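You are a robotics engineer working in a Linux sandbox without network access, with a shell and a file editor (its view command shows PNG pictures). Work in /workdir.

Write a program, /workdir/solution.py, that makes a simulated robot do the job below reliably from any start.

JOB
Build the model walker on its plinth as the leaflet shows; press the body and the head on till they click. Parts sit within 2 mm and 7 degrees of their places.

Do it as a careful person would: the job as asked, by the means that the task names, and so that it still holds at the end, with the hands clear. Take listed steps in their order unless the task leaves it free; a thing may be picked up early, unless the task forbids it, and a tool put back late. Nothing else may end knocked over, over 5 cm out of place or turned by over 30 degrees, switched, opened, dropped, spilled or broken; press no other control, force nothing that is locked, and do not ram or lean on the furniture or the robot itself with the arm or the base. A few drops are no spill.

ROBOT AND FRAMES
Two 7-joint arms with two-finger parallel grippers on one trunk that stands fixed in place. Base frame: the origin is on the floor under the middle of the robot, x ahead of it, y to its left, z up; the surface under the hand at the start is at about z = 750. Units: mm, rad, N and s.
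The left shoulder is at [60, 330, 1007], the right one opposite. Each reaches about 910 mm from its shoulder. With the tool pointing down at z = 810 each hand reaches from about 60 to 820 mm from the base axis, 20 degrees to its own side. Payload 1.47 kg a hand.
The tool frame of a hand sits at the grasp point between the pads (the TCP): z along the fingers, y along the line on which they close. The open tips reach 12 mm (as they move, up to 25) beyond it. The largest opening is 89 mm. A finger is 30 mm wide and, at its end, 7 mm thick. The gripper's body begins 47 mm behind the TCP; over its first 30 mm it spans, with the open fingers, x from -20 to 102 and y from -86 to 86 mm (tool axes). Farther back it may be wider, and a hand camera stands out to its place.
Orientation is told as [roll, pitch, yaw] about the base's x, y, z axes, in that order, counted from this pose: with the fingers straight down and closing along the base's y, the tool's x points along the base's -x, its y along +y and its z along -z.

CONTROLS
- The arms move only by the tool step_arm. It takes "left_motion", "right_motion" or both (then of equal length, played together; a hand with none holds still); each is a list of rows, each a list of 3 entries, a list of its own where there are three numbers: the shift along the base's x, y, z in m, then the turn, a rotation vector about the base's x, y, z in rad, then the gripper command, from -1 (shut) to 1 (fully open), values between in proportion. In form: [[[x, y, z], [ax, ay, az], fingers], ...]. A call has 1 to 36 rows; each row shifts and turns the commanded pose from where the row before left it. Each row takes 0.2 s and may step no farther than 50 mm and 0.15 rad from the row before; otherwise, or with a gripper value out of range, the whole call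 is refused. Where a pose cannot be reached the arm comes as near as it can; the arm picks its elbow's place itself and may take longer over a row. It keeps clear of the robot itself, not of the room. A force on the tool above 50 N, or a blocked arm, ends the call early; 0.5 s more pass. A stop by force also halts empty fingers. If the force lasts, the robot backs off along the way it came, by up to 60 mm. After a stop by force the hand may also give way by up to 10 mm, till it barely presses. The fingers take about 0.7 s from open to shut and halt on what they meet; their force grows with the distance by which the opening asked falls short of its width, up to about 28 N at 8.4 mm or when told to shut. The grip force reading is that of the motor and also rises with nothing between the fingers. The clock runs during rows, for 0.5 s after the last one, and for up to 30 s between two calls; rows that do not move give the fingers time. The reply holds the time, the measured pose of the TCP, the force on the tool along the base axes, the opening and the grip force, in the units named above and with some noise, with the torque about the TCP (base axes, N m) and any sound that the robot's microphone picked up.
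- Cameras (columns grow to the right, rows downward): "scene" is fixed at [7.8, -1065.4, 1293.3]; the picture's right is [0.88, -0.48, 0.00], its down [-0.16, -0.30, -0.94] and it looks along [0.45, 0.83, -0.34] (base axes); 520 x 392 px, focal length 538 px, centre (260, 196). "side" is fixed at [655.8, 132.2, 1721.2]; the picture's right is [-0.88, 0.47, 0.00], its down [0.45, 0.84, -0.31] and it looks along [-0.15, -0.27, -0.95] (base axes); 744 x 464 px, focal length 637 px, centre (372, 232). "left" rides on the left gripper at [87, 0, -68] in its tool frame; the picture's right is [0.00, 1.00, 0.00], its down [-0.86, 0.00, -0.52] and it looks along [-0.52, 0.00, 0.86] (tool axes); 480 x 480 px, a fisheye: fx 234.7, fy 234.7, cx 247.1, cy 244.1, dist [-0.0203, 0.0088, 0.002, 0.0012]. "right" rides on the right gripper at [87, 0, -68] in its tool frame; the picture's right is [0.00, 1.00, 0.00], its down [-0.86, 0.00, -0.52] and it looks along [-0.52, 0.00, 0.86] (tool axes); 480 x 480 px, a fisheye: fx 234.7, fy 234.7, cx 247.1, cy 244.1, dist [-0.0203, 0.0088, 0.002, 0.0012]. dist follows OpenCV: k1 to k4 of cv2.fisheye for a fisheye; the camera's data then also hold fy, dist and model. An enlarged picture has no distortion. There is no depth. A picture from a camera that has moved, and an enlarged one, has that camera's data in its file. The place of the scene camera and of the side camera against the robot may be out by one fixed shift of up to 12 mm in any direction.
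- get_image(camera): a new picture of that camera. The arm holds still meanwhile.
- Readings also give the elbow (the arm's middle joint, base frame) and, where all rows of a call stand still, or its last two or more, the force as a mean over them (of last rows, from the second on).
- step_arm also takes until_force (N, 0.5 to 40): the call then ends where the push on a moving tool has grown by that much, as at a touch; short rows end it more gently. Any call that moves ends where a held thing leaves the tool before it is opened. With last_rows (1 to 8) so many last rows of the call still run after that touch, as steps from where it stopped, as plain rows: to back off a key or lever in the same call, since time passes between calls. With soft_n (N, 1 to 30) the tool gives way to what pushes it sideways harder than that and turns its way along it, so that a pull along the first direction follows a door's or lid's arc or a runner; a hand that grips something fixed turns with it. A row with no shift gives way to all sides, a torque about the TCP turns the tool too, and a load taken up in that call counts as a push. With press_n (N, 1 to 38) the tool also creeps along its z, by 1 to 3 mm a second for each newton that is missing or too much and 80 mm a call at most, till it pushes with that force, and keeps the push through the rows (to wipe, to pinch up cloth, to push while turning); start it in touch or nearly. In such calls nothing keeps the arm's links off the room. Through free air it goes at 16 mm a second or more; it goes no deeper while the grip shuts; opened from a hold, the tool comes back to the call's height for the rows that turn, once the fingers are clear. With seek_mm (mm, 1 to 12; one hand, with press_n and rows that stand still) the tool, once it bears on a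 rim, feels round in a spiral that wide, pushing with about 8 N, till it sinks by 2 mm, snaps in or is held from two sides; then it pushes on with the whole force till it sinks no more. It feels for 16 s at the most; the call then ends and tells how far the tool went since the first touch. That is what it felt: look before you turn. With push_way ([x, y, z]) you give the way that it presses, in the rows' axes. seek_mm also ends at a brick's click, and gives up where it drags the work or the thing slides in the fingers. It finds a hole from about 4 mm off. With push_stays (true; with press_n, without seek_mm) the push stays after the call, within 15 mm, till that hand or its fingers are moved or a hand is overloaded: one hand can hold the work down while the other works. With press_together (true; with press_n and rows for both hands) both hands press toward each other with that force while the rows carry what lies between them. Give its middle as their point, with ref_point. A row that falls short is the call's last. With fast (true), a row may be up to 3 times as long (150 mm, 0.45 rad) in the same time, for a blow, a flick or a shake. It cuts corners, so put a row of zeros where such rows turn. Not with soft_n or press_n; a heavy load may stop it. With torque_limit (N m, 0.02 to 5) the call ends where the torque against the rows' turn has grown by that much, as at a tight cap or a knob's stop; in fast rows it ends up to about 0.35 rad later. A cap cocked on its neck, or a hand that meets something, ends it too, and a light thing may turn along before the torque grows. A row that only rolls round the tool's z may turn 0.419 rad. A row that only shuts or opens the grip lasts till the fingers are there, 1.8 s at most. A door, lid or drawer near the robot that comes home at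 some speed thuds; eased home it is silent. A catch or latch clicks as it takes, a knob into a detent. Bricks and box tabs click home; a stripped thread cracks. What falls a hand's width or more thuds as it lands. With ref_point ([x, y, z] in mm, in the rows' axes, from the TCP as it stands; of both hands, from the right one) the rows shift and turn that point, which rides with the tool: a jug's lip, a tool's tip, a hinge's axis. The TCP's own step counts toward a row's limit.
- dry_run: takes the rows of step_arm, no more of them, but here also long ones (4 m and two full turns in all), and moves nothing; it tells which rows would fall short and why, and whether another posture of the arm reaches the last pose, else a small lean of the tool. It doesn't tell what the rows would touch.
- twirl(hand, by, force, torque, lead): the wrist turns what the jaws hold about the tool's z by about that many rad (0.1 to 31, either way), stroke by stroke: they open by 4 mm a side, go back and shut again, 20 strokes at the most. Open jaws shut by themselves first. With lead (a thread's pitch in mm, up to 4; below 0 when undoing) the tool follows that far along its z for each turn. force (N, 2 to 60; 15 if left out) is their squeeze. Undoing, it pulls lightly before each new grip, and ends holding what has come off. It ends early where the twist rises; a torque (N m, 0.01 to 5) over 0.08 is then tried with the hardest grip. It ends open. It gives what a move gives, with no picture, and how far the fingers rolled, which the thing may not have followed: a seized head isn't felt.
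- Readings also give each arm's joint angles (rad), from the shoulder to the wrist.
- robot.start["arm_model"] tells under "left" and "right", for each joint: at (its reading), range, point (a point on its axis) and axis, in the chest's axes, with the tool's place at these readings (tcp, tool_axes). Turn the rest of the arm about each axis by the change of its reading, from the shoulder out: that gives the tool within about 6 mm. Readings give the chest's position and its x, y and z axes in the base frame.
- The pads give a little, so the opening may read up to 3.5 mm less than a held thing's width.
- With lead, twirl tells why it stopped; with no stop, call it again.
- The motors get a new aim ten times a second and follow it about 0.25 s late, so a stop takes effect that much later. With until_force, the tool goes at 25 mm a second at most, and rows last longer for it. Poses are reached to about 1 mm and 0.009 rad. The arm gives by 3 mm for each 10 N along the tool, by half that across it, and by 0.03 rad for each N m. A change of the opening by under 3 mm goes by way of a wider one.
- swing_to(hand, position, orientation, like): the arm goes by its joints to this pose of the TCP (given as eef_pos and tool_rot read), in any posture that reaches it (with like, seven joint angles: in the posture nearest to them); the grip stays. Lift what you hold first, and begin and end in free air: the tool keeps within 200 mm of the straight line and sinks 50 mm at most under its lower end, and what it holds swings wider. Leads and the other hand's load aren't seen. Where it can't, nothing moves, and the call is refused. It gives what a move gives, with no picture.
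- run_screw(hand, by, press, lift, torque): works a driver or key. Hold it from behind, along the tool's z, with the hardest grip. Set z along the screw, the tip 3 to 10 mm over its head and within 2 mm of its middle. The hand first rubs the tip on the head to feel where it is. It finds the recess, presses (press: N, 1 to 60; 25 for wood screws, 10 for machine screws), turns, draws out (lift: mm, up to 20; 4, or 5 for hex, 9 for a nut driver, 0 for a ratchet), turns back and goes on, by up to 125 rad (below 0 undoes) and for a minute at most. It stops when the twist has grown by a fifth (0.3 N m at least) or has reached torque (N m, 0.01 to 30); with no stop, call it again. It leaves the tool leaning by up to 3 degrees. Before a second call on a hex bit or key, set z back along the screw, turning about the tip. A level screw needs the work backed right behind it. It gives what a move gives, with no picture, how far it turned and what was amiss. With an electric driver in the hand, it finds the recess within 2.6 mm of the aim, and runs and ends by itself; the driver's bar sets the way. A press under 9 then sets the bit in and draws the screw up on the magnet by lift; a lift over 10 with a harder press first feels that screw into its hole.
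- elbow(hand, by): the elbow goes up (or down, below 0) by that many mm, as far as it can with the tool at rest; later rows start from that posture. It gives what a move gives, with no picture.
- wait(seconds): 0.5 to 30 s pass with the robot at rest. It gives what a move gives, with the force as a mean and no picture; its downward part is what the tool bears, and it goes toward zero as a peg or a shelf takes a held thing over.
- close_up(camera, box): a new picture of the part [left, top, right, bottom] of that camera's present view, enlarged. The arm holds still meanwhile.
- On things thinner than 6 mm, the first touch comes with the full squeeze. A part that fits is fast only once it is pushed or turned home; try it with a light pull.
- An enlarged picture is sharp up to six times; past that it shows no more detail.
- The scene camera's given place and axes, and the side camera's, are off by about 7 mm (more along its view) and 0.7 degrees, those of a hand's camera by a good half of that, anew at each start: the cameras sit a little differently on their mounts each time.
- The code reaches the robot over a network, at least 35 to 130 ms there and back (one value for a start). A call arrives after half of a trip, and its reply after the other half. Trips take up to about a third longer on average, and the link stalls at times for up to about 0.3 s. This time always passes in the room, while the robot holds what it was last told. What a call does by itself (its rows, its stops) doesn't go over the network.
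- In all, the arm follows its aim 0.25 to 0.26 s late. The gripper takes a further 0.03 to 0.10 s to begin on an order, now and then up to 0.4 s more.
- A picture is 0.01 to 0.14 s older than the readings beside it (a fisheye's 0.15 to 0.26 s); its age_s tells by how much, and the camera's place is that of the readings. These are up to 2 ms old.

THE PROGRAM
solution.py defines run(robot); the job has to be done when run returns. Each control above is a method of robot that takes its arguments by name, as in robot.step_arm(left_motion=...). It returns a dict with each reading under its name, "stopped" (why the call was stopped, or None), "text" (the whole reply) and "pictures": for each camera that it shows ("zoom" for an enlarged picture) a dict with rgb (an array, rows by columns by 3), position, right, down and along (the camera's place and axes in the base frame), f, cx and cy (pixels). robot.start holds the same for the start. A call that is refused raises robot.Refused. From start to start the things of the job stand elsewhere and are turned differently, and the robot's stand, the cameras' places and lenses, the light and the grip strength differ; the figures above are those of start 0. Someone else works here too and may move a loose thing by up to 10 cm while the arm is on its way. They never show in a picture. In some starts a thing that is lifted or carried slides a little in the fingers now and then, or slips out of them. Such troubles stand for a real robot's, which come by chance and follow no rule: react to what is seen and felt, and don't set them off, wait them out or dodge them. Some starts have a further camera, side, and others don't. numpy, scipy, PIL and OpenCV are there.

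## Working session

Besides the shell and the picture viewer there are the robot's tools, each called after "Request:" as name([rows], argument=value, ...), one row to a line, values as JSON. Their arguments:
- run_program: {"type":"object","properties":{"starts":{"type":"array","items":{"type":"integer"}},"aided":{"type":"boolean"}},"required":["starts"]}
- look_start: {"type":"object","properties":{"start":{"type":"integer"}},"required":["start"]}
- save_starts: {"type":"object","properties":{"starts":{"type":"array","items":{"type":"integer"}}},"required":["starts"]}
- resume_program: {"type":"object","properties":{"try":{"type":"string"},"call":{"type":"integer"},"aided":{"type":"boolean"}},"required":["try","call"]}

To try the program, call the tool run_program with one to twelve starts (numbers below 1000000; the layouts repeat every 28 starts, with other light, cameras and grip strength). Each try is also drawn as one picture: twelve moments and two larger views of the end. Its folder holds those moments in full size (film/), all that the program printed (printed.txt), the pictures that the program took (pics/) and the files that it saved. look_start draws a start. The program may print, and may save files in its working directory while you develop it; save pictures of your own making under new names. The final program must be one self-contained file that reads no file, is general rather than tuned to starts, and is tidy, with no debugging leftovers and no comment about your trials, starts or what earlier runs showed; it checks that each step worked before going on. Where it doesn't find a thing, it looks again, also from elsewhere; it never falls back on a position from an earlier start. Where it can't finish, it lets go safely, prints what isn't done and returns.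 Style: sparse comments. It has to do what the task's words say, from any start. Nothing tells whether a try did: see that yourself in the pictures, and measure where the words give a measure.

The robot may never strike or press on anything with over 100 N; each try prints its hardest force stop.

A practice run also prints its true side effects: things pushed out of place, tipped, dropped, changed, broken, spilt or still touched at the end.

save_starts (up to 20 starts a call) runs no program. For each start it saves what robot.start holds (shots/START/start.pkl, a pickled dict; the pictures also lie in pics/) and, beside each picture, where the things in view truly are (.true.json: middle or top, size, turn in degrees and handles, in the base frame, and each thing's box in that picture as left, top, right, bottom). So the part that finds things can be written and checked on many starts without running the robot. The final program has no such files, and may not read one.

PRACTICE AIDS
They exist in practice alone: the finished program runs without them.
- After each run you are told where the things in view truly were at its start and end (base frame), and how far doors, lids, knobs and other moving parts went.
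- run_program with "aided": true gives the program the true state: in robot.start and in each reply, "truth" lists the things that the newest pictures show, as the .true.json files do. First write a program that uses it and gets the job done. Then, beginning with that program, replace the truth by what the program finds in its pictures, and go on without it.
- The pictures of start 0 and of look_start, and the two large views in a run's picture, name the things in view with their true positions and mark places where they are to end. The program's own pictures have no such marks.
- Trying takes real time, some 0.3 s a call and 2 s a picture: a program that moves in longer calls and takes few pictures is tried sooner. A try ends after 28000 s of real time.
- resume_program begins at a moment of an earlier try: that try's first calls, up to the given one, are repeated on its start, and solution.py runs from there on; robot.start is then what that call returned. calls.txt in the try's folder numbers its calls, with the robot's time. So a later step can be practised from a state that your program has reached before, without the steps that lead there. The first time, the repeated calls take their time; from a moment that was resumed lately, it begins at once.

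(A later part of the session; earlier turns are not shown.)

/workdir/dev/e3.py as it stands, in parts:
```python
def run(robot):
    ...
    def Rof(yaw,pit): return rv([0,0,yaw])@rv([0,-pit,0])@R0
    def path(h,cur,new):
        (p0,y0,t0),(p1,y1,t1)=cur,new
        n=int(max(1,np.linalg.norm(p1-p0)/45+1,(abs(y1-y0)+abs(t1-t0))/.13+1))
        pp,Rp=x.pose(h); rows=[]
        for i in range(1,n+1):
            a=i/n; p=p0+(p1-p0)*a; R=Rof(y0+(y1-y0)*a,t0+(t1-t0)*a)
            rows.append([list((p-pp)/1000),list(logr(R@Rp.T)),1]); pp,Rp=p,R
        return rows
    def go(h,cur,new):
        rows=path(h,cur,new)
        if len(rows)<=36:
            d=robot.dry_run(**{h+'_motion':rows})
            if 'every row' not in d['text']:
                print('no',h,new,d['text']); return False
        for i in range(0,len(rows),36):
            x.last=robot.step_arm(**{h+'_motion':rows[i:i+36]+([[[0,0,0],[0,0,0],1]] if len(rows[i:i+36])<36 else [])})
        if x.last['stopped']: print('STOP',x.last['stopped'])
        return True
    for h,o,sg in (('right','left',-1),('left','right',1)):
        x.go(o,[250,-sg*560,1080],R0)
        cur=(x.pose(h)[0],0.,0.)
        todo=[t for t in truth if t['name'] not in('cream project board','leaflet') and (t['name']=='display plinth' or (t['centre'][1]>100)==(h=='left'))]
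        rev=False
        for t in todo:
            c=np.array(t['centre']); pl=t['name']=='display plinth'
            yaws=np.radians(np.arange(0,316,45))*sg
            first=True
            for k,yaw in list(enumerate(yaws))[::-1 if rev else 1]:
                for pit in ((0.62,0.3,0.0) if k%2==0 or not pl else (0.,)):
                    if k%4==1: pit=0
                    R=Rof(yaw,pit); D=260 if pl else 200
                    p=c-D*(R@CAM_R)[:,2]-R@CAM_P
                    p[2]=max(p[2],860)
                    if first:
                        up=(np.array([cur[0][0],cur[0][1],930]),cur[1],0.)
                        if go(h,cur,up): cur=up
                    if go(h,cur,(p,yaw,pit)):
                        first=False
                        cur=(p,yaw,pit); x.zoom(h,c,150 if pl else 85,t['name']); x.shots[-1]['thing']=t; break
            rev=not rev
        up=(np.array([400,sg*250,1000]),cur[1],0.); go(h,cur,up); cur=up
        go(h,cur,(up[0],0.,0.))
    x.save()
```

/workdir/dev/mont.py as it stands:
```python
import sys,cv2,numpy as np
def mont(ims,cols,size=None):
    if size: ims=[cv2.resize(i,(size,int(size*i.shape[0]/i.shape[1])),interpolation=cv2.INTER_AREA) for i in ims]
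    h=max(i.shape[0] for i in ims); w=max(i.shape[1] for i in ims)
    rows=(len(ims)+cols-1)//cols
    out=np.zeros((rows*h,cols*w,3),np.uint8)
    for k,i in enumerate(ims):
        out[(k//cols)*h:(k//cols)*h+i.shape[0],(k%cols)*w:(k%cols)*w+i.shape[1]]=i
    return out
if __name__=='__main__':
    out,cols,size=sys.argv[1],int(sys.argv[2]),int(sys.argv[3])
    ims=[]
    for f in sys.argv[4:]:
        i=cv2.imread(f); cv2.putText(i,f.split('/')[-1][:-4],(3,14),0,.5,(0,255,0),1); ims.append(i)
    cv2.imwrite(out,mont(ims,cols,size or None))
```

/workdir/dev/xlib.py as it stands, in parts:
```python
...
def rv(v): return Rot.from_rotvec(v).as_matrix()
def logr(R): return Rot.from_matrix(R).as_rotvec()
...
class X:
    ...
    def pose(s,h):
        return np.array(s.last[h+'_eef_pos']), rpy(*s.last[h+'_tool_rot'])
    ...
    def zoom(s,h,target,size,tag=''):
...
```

```bash
cd /workdir; grep -c . runs/007_start17/printed.txt; cut -c1-220 runs/007_start17/printed.txt | head -30; python3 -c "
import pickle,collections
s=pickle.load(open('runs/007_start17/shots.pkl','rb'))
print(collections.Counter((z['tag'],z['hand']) for z in s)); print([z['f'] for z in s][::6])"
```

```text
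40
go left [ 250  560 1080] err [ 0.5 -0.1 -1.4] [0. 0. 0.] None [-0.1, -0.4, 0.0] 88.7
no right (array([494.        , 175.06704907, 873.60506926]), np.float64(-1.5707963267948966), 0.62) right hand would fall short: row 9, 10, 11 (row 9: the arm is stretched; short by 11.0 mm and 0.087 rad; no clear postur
no right (array([622.06704907,  47.        , 873.60506926]), np.float64(-3.141592653589793), 0.62) right hand would fall short: row 5, 6, 7, 8, 9, 10, 11 (row 5: the arm is stretched; short by 5.0 mm and 0.035 rad; no cl
no right (array([ 325.38204534, -174.61795466,  860.        ]), np.float64(-5.497787143782138), 0.62) right hand would fall short: row 6 (row 6: joint 4 at its end (1 is at the shoulder); short by 18.0 mm and 0.052 rad; 
no right (array([613.        , 114.99881155, 860.        ]), np.float64(-1.5707963267948966), 0.62) right hand would fall short: row 7, 8, 9, 10, 11 (row 7: the arm is stretched; short by 6.0 mm and 0.087 rad; no clear p
no right (array([613.        ,  87.76849731, 867.9506501 ]), np.float64(-1.5707963267948966), 0.3) right hand would fall short: row 8, 9 (row 8: the arm is stretched; short by 5.0 mm and 0.087 rad; no clear posture reach
no right (array([664.61795466,  93.61795466, 860.        ]), np.float64(-2.356194490192345), 0.62) right hand would fall short: row 3, 4, 5, 6, 7, 8, 9, 10, 11 (row 3: the arm is stretched; short by 4.0 mm and 0.052 rad;
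no right (array([645.36321481,  74.36321481, 867.9506501 ]), np.float64(-2.356194490192345), 0.3) right hand would fall short: row 5, 6, 7, 8, 9 (row 5: the arm is stretched; short by 4.0 mm and 0.087 rad; no clear postu
no right (array([685.99881155,  42.        , 860.        ]), np.float64(-3.141592653589793), 0.62) right hand would fall short: row 3, 4, 5, 6, 7, 8, 9, 10, 11 (row 3: the arm is stretched; short by 6.0 mm and 0.087 rad;
no right (array([658.76849731,  42.        , 867.9506501 ]), np.float64(-3.141592653589793), 0.3) right hand would fall short: row 4, 5, 6, 7, 8, 9 (row 4: the arm is stretched; short by 5.0 mm and 0.087 rad; no clear po
no right (array([611.        , -91.00118845, 860.        ]), np.float64(-1.5707963267948966), 0.62) right hand would fall short: row 11 (row 11: joint 1 at its end (1 is at the shoulder); short by 6.0 mm and 0.087 rad; a
no right (array([ 662.61795466, -112.38204534,  860.        ]), np.float64(-2.356194490192345), 0.62) right hand would fall short: row 4, 5, 6, 7, 8, 9 (row 4: joint 1 at its end (1 is at the shoulder); short by 5.0 mm a
no right (array([ 683.99881155, -164.        ,  860.        ]), np.float64(-3.141592653589793), 0.62) right hand would fall short: row 1, 2, 3, 4, 5, 6, 7, 8, 9 (row 1: joint 1 at its end (1 is at the shoulder); short by
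go right [ 250 -560 1080] err [0.  0.2 1.5] [ 0.005  0.002 -0.001] None [-0.2, 0.2, 0.2] 88.7
no left (array([494.        , -81.06704907, 873.60506926]), np.float64(1.5707963267948966), 0.62) left hand would fall short: row 6, 7, 8, 9, 10, 11 (row 6: joint 1 at its end (1 is at the shoulder); short by 5.0 mm and 
no left (array([494.        , -43.54792137, 908.88503529]), np.float64(1.5707963267948966), 0.3) left hand would fall short: row 8, 9 (row 8: joint 1 at its end (1 is at the shoulder); short by 5.0 mm and 0.035 rad; anot
no left (array([622.06704907,  47.        , 873.60506926]), np.float64(3.141592653589793), 0.62) left hand would fall short: row 6, 7, 8, 9, 10, 11 (row 6: joint 1 at its end (1 is at the shoulder); short by 9.0 mm and 0
no left (array([299.38204534, 270.61795466, 860.        ]), np.float64(5.497787143782138), 0.62) left hand would fall short: row 6 (row 6: the arm would meet the robot's body; short by 43.0 mm and 0.105 rad; another post
no left (array([278.00118845, 219.        , 860.        ]), np.float64(0.0), 0.62) left hand would fall short: row 10, 11 (row 10: joint 4 at its end (1 is at the shoulder); short by 3.0 mm and 0.035 rad; another posture
no left (array([710.61795466, 173.38204534, 860.        ]), np.float64(2.356194490192345), 0.62) left hand would fall short: row 1, 2, 3, 4, 5, 6, 7 (row 1: joint 1 at its end (1 is at the shoulder); short by 8.0 mm and 
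no left (array([691.36321481, 192.63678519, 875.9506501 ]), np.float64(2.356194490192345), 0.3) left hand would fall short: row 1, 2 (row 1: joint 1 at its end (1 is at the shoulder); short by 5.0 mm and 0.105 rad; anoth
no left (array([731.99881155, 225.        , 860.        ]), np.float64(3.141592653589793), 0.62) left hand would fall short: row 5, 6, 7, 8, 9, 10, 11 (row 5: joint 1 at its end (1 is at the shoulder); short by 3.0 mm an
no left (array([704.76849731, 225.        , 875.9506501 ]), np.float64(3.141592653589793), 0.3) left hand would fall short: row 9 (row 9: joint 1 at its end (1 is at the shoulder); short by 7.0 mm and 0.122 rad; no clear
Traceback (most recent call last):
  File "solution.py", line 83, in run
    if go(h,cur,(p,yaw,pit)):Traceback (most recent call last):
  File "<string>", line 3, in <module>
    s=pickle.load(open('runs/007_start17/shots.pkl','rb'))
                  ~~~~^^^^^^^^^^^^^^^^^^^^^^^^^^^^^^^^^^^
FileNotFoundError: [Errno 2] No such file or directory: 'runs/007_start17/shots.pkl'
```

```bash
cd /workdir; cat > dev/data.py <<'EOF'
import glob,json,cv2,numpy as np,pickle
def truth0(s):
    th={}
    for f in glob.glob(f'/workdir/shots/{s%28}/pics/*.true.json'):
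        for t in json.load(open(f))['things']: th[(t['name'],tuple(t['centre']))]=t
    return list(th.values())
def load(run):
    out=[]
    for f in sorted(glob.glob(f'/workdir/runs/{run}/pics/*zoom.png')):
        j=json.load(open(f[:-3]+'json'))
        for k in('position','right','down','along'): j[k]=np.array(j[k])
        j['rgb']=cv2.imread(f)[:,:,::-1].copy(); j['file']=f; out.append(j)
    return out
def proj(j,P):
    c=(np.array(P)-j['position'])@np.array([j['right'],j['down'],j['along']]).T
    return c[...,:2]/c[...,2:]*j['f']+[j['cx'],j['cy']]
EOF
python3 - <<'EOF'
import sys; sys.path.insert(0,'dev')
from data import *
from mont import mont
S=load('007_start17'); T=truth0(17)
import collections
G=collections.defaultdict(list)
for i,j in enumerate(S):
    t=min([t for t in T if 'board' not in t['name']],key=lambda t:np.linalg.norm(proj(j,t['centre'])-240)); G[(t['name'],tuple(t['centre']))].append(i)
for k,v in G.items(): print(k,v,S[v[0]]['f'])
ims=[]
for k,v in G.items():
    for i in (v[0],v[2],v[min(5,len(v)-1)]):
        im=S[i]['rgb'][::-1,::-1,::-1].copy(); cv2.putText(im,str(i),(3,20),0,.7,(0,255,0),2); ims.append(im)
cv2.imwrite('pics/m.png',mont(ims,6,320))
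EOF
```

```text
('display plinth', (494.0, 47.0, 775.0)) [0, 1, 2, 3, 4, 5, 6, 7, 40, 41, 42, 43, 44, 45, 46, 47] 777.8
('walker leg', (377.0, -123.0, 783.0)) [8, 9, 10, 11, 12, 13, 14, 15] 1088.0
('walker hip block', (613.0, 42.0, 774.0)) [16, 17, 18, 19, 20, 21, 22, 23] 1110.4
('drill arm', (451.0, -239.0, 775.0)) [24, 25, 26, 27, 28, 29, 30, 31] 1092.1
('walker body', (611.0, -164.0, 785.0)) [32, 33, 34, 35, 36, 37, 38, 39] 1110.4
('walker leg', (351.0, 219.0, 783.0)) [48, 49, 50, 51, 52, 53, 54, 55] 1101.9
('engine pack', (659.0, 225.0, 782.0)) [56, 57, 58, 59] 1110.4
```

View /workdir/pics/m.png

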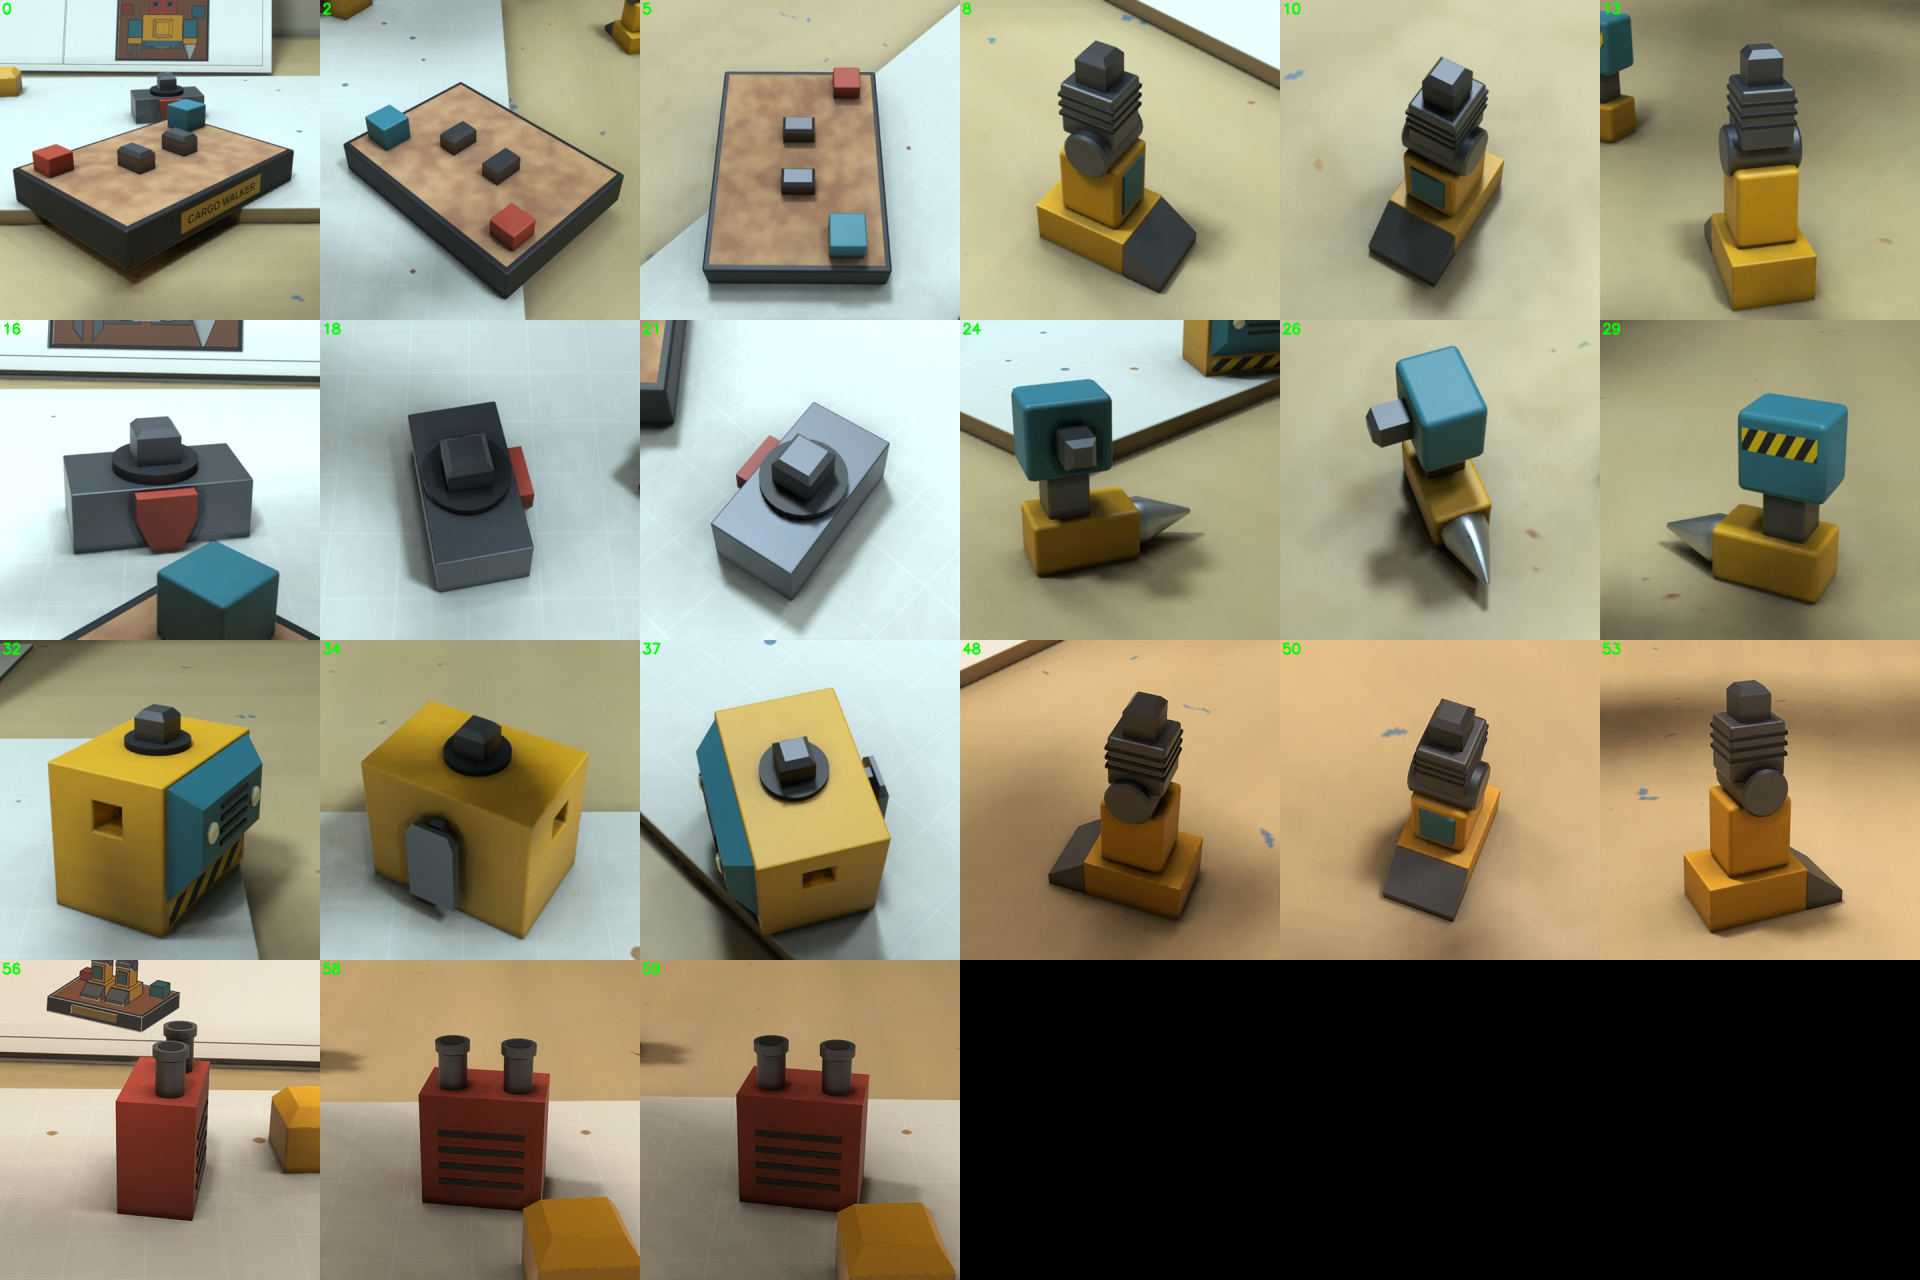

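```bash
cd /workdir/dev && python3 - <<'EOF'
s=open('e3.py').read()
s=s.replace("""        pp,Rp=x.pose(h); rows=[]
""","""        pp,Rp=x.pose(h); rows=[]
        n+=int(np.linalg.norm(pp-p0)/45+np.linalg.norm(logr(Rp@Rof(y0,t0).T))/.13+.7); e=logr(Rp@Rof(y0,t0).T); p0=pp
""").replace("R=Rof(y0+(y1-y0)*a,t0+(t1-t0)*a)","R=rv(e*(1-a))@Rof(y0+(y1-y0)*a,t0+(t1-t0)*a)")
s=s.replace("print('no',h,new,d['text']); return False","print('no',h,new[0].round(),round(new[1],2),new[2],d['text'][-150:]); return False")
s=s.replace("        if x.last['stopped']","        print('at',h,new[0].round(),round(new[1],2),new[2],x.last[h+'_joint angles'],(x.pose(h)[0]-new[0]).round(1),round(x.last['t']))\n        if x.last['stopped']")
s=s.replace("todo=[t for t in truth if t['name'] not in('cream project board','leaflet') and (t['name']=='display plinth' or (t['centre'][1]>100)==(h=='left'))]",
"todo=[t for t in truth if t['name'] in (('walker head','walker body','claw arm') if h=='right' else ('engine pack','claw arm','display plinth'))]")
s=s.replace("D=260 if pl else 200","D=260 if pl else 170 if 'head' in t['name'] else 200").replace("150 if pl else 85","150 if pl else 60 if 'head' in t['name'] else 80")
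open('e3.py','w').write(s)
EOF
cat xlib.py e3.py > ../solution.py
```

```text
(no output)
```

Request:
run_program(starts=[12], aided=true)

```text
start 12: the program ran to its end; ended at 178 s after 172 calls; force stops 0; side effects: none; picture: runs/008_start12/film.png
truly, at the start (base frame, mm): display plinth middle [510.0, 192.0, 775.0], turned 171.0 degrees; walker leg middle [497.0, -32.0, 792.0], turned 30.0 degrees; walker leg middle [685.0, -27.0, 792.0], turned 37.0 degrees; walker hip block middle [626.0, -116.0, 774.0], turned 141.0 degrees; engine pack middle [520.0, 276.0, 782.0], turned 113.0 degrees; claw arm middle [434.0, 9.0, 775.0], turned 163.0 degrees; drill arm middle [471.0, -237.0, 775.0], turned -98.0 degrees; walker body middle [557.0, -142.0, 785.0], turned -90.0 degrees; walker head middle [494.0, -107.0, 769.0], turned 104.0 degrees; cream project board middle [607.0, 36.0, 754.0], turned -90.0 degrees
truly, at the end (base frame, mm): display plinth middle [510.0, 192.0, 775.0], turned 171.0 degrees; walker leg middle [497.0, -32.0, 792.0], turned 30.0 degrees; walker leg middle [685.0, -27.0, 792.0], turned 37.0 degrees; walker hip block middle [626.0, -116.0, 774.0], turned 141.0 degrees; engine pack middle [520.0, 276.0, 782.0], turned 113.0 degrees; claw arm middle [434.0, 9.0, 775.0], turned 163.0 degrees; drill arm middle [471.0, -237.0, 775.0], turned -98.0 degrees; walker body middle [557.0, -142.0, 785.0], turned -90.0 degrees; walker head middle [494.0, -107.0, 769.0], turned 104.0 degrees; cream project board middle [607.0, 36.0, 754.0], turned -90.0 degrees
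30.] 5.5 0.0 [1.726, -0.504, -1.344, 2.222, -0.56, 1.114, 3.039] [ 0.1  0.3 -1.1] 119
at left [468. 328. 860.] 5.5 0.62 [1.154, -0.775, -1.525, 2.714, -0.714, 0.293, 2.574] [-0.1  0.4  1.5] 121
at left [520. 349. 860.] 4.71 0.62 [1.583, -1.145, -1.665, 2.115, -0.611, 1.051, 1.798] [ 0.4 -0.4 -1.5] 123
at left [531. 287. 885.] 3.93 0 [1.915, -0.853, -1.574, 2.084, -0.923, 1.246, 1.529] [-0.5 -1.   0.2] 126
at left [593. 276. 860.] 3.14 0.62 [2.747, -1.25, -1.916, 0.89, -0.822, 2.075, 0.497] [ 0.8  0.8 -0.2] 129
at left [572. 224. 860.] 2.36 0.62 [2.848, -1.164, -1.892, 1.178, -1.072, 2.079, 0.0] [-0.5 -0.5 -0.1] 132
at left [520. 203. 860.] 1.57 0.62 [2.621, -1.028, -1.717, 1.829, -1.283, 1.895, -0.375] [-0.2  0.8 -0.1] 134
at left [509. 265. 885.] 0.79 0 [1.963, -1.328, -1.349, 2.122, -1.251, 1.621, -1.377] [ 0.6 -0.   0.5] 137
at left [447. 276. 860.] 0.0 0.62 [1.419, -1.463, -1.391, 2.847, -1.944, 1.276, -1.908] [-1.1 -0.3 -0.6] 141
at left [447. 276. 930.] 0.0 0.0 [1.801, -1.297, -1.176, 2.271, -1.108, 1.682, -2.131] [1.3 0.  0.5] 142
at left [361.   9. 860.] 0.0 0.62 [2.573, -0.911, -1.421, 2.508, -1.641, 1.374, -1.08] [-1.1 -1.   1.1] 145
at left [423.  -2. 878.] 0.79 0 [2.641, -1.089, -1.529, 1.998, -1.112, 1.417, -0.881] [-0.   1.3 -1.4] 148
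no left [434. -64. 860.] 1.57 0.62 row 7, 8, 9, 10, 11 (row 7: joint 1 at its end (1 is at the shoulder); short by 5.0 mm and 0.07 rad; another posture of the arm reaches the last pose)
at left [434. -37. 869.] 1.57 0.3 [3.058, -1.143, -1.649, 1.613, -1.166, 1.78, -0.082] [ 0.5 -0.2 -0.3] 151
no left [486. -43. 860.] 2.36 0.62 4.0 mm and 0.087 rad; no clear posture reaches the last pose from here; it does with the tool turned by [-0.192, -0.192, 0.0] rad about the base axes)
at left [466. -23. 869.] 2.36 0.3 [3.037, -1.243, -1.62, 1.419, -1.091, 1.834, 0.541] [ 1.6 -0.4  0.8] 154
at left [507.   9. 860.] 3.14 0.62 [3.046, -1.401, -1.588, 1.072, -0.935, 1.965, 0.99] [-4.4 -1.7  0.9] 156
at left [445.  20. 878.] 3.93 0 [2.578, -1.126, -1.511, 1.993, -1.138, 1.438, 2.201] [-0.5  0.8 -0.2] 160
at left [434.  82. 860.] 4.71 0.62 [1.965, -1.445, -1.559, 2.421, -1.237, 0.911, 2.721] [-0.1 -1.5 -0.2] 163
at left [382.  61. 860.] 5.5 0.62 [1.117, -0.148, -0.476, 2.883, -0.091, -0.223, 3.074] [-0.1  0.3  0.3] 166
at left [ 400  250 1000] 5.5 0.0 [0.52, -0.447, -0.251, 2.363, -0.108, 1.215, 2.684] [-0.1  0.5 -0.2] 168
at left [ 400  250 1000] 0.0 0.0 [1.656, -1.052, -0.97, 2.29, -0.801, 1.616, -2.152] [-0.2  0.   0. ] 178
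```

```bash
cd /workdir; grep '^at' runs/008_start12/printed.txt | cut -c1-150 | head -40; cat > dev/grp.py <<'EOF'
import sys; sys.path.insert(0,'dev')
from data import *
import collections
def groups(S,s):
    T=truth0(s); G=collections.defaultdict(list)
    for i,j in enumerate(S):
        t=min([t for t in T if 'board' not in t['name']],key=lambda t:np.linalg.norm(proj(j,t['centre'])-240)); G[(t['name'],tuple(t['centre']),t['yaw'])].append(i)
    return G
EOF
python3 - <<'EOF'
import sys; sys.path.insert(0,'dev')
from grp import *
EOF
mv dev/grp.py dev/grps.py; python3 - <<'EOF'
import sys; sys.path.insert(0,'dev')
from grps import *
from mont import mont
S=load('008_start12'); G=groups(S,12)
for k,v in G.items(): print(k,v,S[v[0]]['f'])
ims=[]
for k,v in G.items():
    if 'plinth' in k[0]: continue
    for i in v[:8][::2] if 'body' not in k[0] else v[1:8:2]:
        im=S[i]['rgb'][::-1,::-1,::-1].copy(); cv2.putText(im,str(i),(3,20),0,.7,(0,255,0),2); ims.append(im)
cv2.imwrite('pics/m.png',mont(ims,4,360))
EOF
```

```text
at right [381. -92. 930.] 0.0 0.0 [0.791, -0.19, -0.147, 2.356, -0.033, 0.976, -2.477] [ 0.  -0.1 -0.3] 4
at right [361.   9. 860.] -0.0 0.62 [0.757, -0.002, 0.229, 2.487, -1.1, 0.572, -1.229] [-0.7  0.9 -0.2] 6
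at right [423.  20. 878.] -0.79 0 [0.578, 0.22, 0.199, 2.04, -0.065, 0.887, -1.543] [ 1.5 -1.2  0.6] 9
at right [434.  82. 860.] -1.57 0.62 [0.96, 0.867, 0.035, 1.089, -0.351, 1.716, -0.531] [ 0.7 -0.1  0.5] 13
at right [466.  41. 869.] -2.36 0.3 [0.791, 0.609, -0.058, 1.445, 0.014, 1.388, -0.052] [-0.5 -0.2 -0.1] 16
at right [507.   9. 860.] -3.14 0.62 [0.564, 0.937, -0.094, 0.97, 0.361, 1.796, 0.464] [-0.8  0.4 -0.5] 18
at right [445.  -2. 878.] -3.93 0 [0.979, 0.229, -0.293, 2.037, 0.089, 0.881, 1.419] [ 1.2 -0.9 -0.6] 22
at right [434. -64. 860.] -4.71 0.62 [0.759, 0.038, -0.307, 2.429, 1.038, 0.66, 1.187] [-0.5  0.7  0. ] 25
at right [382. -43. 860.] -5.5 0.62 [0.927, -0.03, -0.007, 2.499, 2.143, -0.094, 1.105] [ 0.6 -0.4  1.2] 27
at right [382. -43. 930.] -5.5 0.0 [-0.806, -0.597, 1.365, 2.204, 0.644, 1.166, 2.585] [-0.2 -0.2 -0.5] 31
at right [ 505. -194.  860.] -5.5 0.62 [-0.75, -0.01, 1.056, 2.522, 1.386, 0.286, 1.367] [ 0.7 -0.9 -1. ] 33
at right [ 557. -215.  860.] -4.71 0.62 [-0.763, 0.405, 0.836, 2.101, 0.461, 0.798, 1.267] [-0.9  2.   1.9] 35
at right [ 568. -153.  888.] -3.93 0 [-0.295, 0.389, 0.7, 1.876, -0.298, 0.981, 1.319] [ 0.9 -1.4 -0.9] 38
at right [ 603. -142.  879.] -3.14 0.3 [-0.187, 0.815, 0.763, 1.292, -0.396, 1.497, 0.557] [-0.9  1.  -0.1] 41
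at right [ 589. -110.  879.] -2.36 0.3 [-0.087, 0.848, 0.843, 1.278, -0.63, 1.583, -0.031] [-0.5 -0.2  0.1] 44
at right [557. -69. 860.] -1.57 0.62 [0.171, 0.897, 0.822, 1.307, -0.97, 1.745, -0.513] [ 0.5 -0.9 -0.3] 46
at right [ 546. -131.  888.] -0.79 0 [-0.7, 0.73, 1.326, 1.888, -0.778, 1.176, -1.449] [-0.2  0.7  0.2] 50
at right [ 484. -142.  860.] -0.0 0.62 [-1.183, 0.44, 1.639, 2.527, -1.632, 0.618, -1.388] [-0.2  0.2 -0.4] 53
at right [ 484. -142.  930.] -0.0 0.0 [-1.007, 0.693, 1.658, 2.082, -0.742, 1.234, -2.176] [-0.  -0.1  0.7] 55
at right [ 449. -107.  860.] -0.0 0.62 [-1.196, 0.302, 1.775, 2.56, -1.522, 0.581, -1.309] [ 0.8 -0.1 -0.4] 57
at right [ 494. -107.  860.] -0.79 0 [-0.703, 0.593, 1.297, 2.087, -0.689, 0.997, -1.398] [-0.4 -0.6  0.2] 60
at right [494. -62. 860.] -1.57 0.62 [0.18, 0.742, 0.791, 1.543, -0.838, 1.665, -0.417] [-0.2  1.2 -0.4] 63
at right [526. -75. 860.] -2.36 0.62 [0.241, 0.976, 0.625, 1.019, -0.527, 1.911, 0.002] [ 0.4 -0.7  0.3] 66
at right [ 539. -107.  860.] -3.14 0.62 [-0.01, 0.922, 0.613, 1.134, -0.182, 1.761, 0.55] [-0.3 -0.2  0.2] 68
at right [ 494. -107.  860.] -3.93 0 [-0.11, 0.23, 0.602, 2.128, -0.171, 0.824, 1.381] [ 0.4 -0.9  1.5] 71
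at right [ 494. -152.  860.] -4.71 0.62 [-0.429, 0.155, 0.621, 2.313, 0.796, 0.756, 1.141] [-1.3  1.6 -0.8] 75
at right [ 462. -139.  860.] -5.5 0.62 [-0.262, -0.094, 0.778, 2.592, 1.545, 0.209, 1.419] [ 0.  -0.6  0.9] 77
at right [ 400 -250 1000] -5.5 0.0 [-0.623, -0.583, 0.696, 2.344, 0.379, 1.285, 2.236] [ 1.2 -1.7  0. ] 79
at right [ 400 -250 1000] 0.0 0.0 [0.422, -0.44, -0.168, 2.368, -0.072, 1.206, -2.852] [ 0.  -0.2 -0.8] 89
at left [249. 562. 930.] 0.0 0.0 [0.801, -1.777, -0.937, 2.517, -1.152, 2.1, -2.918] [-0.6 -1.3  0.7] 93
at left [382. 192. 874.] 0.0 0.62 [1.639, -1.23, -1.159, 2.92, -1.74, 1.292, -1.541] [ 1.9  0.  -0.5] 96
at left [477. 159. 930.] 0.79 0 [2.145, -1.059, -1.34, 2.091, -1.023, 1.497, -1.215] [ 0.5 -0.3  0.9] 99
at left [510.  64. 874.] 1.57 0.62 [3.058, -1.302, -1.571, 1.438, -1.452, 2.204, -0.264] [-0.4  1.1 -0.8] 102
at left [543. 159. 930.] 2.36 0.0 [2.409, -1.447, -1.227, 1.815, -1.358, 1.874, 0.347] [ 0.6 -0.6  1. ] 105
at left [601. 192. 909.] 3.14 0.3 [2.628, -1.37, -1.401, 1.25, -1.199, 2.0, 0.845] [-0.   0.6 -0.2] 108
at left [543. 225. 930.] 3.93 0 [2.196, -1.356, -1.276, 1.895, -1.265, 1.775, 1.803] [ 0.5 -1.  -0.2] 111
at left [510. 320. 874.] 4.71 0.62 [1.613, -1.695, -1.4, 2.126, -1.077, 1.426, 2.173] [-0.8  0.8 -0. ] 114
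at left [477. 225. 930.] 5.5 0.0 [1.738, -0.538, -1.346, 2.218, -0.583, 1.127, 3.058] [-0.  -1.   0.6] 118
at left [477. 225. 930.] 5.5 0.0 [1.726, -0.504, -1.344, 2.222, -0.56, 1.114, 3.039] [ 0.1  0.3 -1.1] 119
at left [468. 328. 860.] 5.5 0.62 [1.154, -0.775, -1.525, 2.714, -0.714, 0.293, 2.574] [-0.1  0.4  1.5] 121
('claw arm', (434.0, 9.0, 775.0), 163.0) [0, 1, 2, 3, 4, 5, 6, 7, 40, 41, 42, 43, 44, 45, 46, 47] 1188.8
('walker body', (557.0, -142.0, 785.0), -90.0) [8, 9, 10, 11, 12, 13, 14, 15] 1163.1
('walker head', (494.0, -107.0, 769.0), 104.0) [16, 17, 18, 19, 20, 21, 22, 23] 1399.8
('display plinth', (510.0, 192.0, 775.0), 171.0) [24, 25, 26, 27, 28, 29, 30, 31] 771.6
('engine pack', (520.0, 276.0, 782.0), 113.0) [32, 33, 34, 35, 36, 37, 38, 39] 1172.6
```

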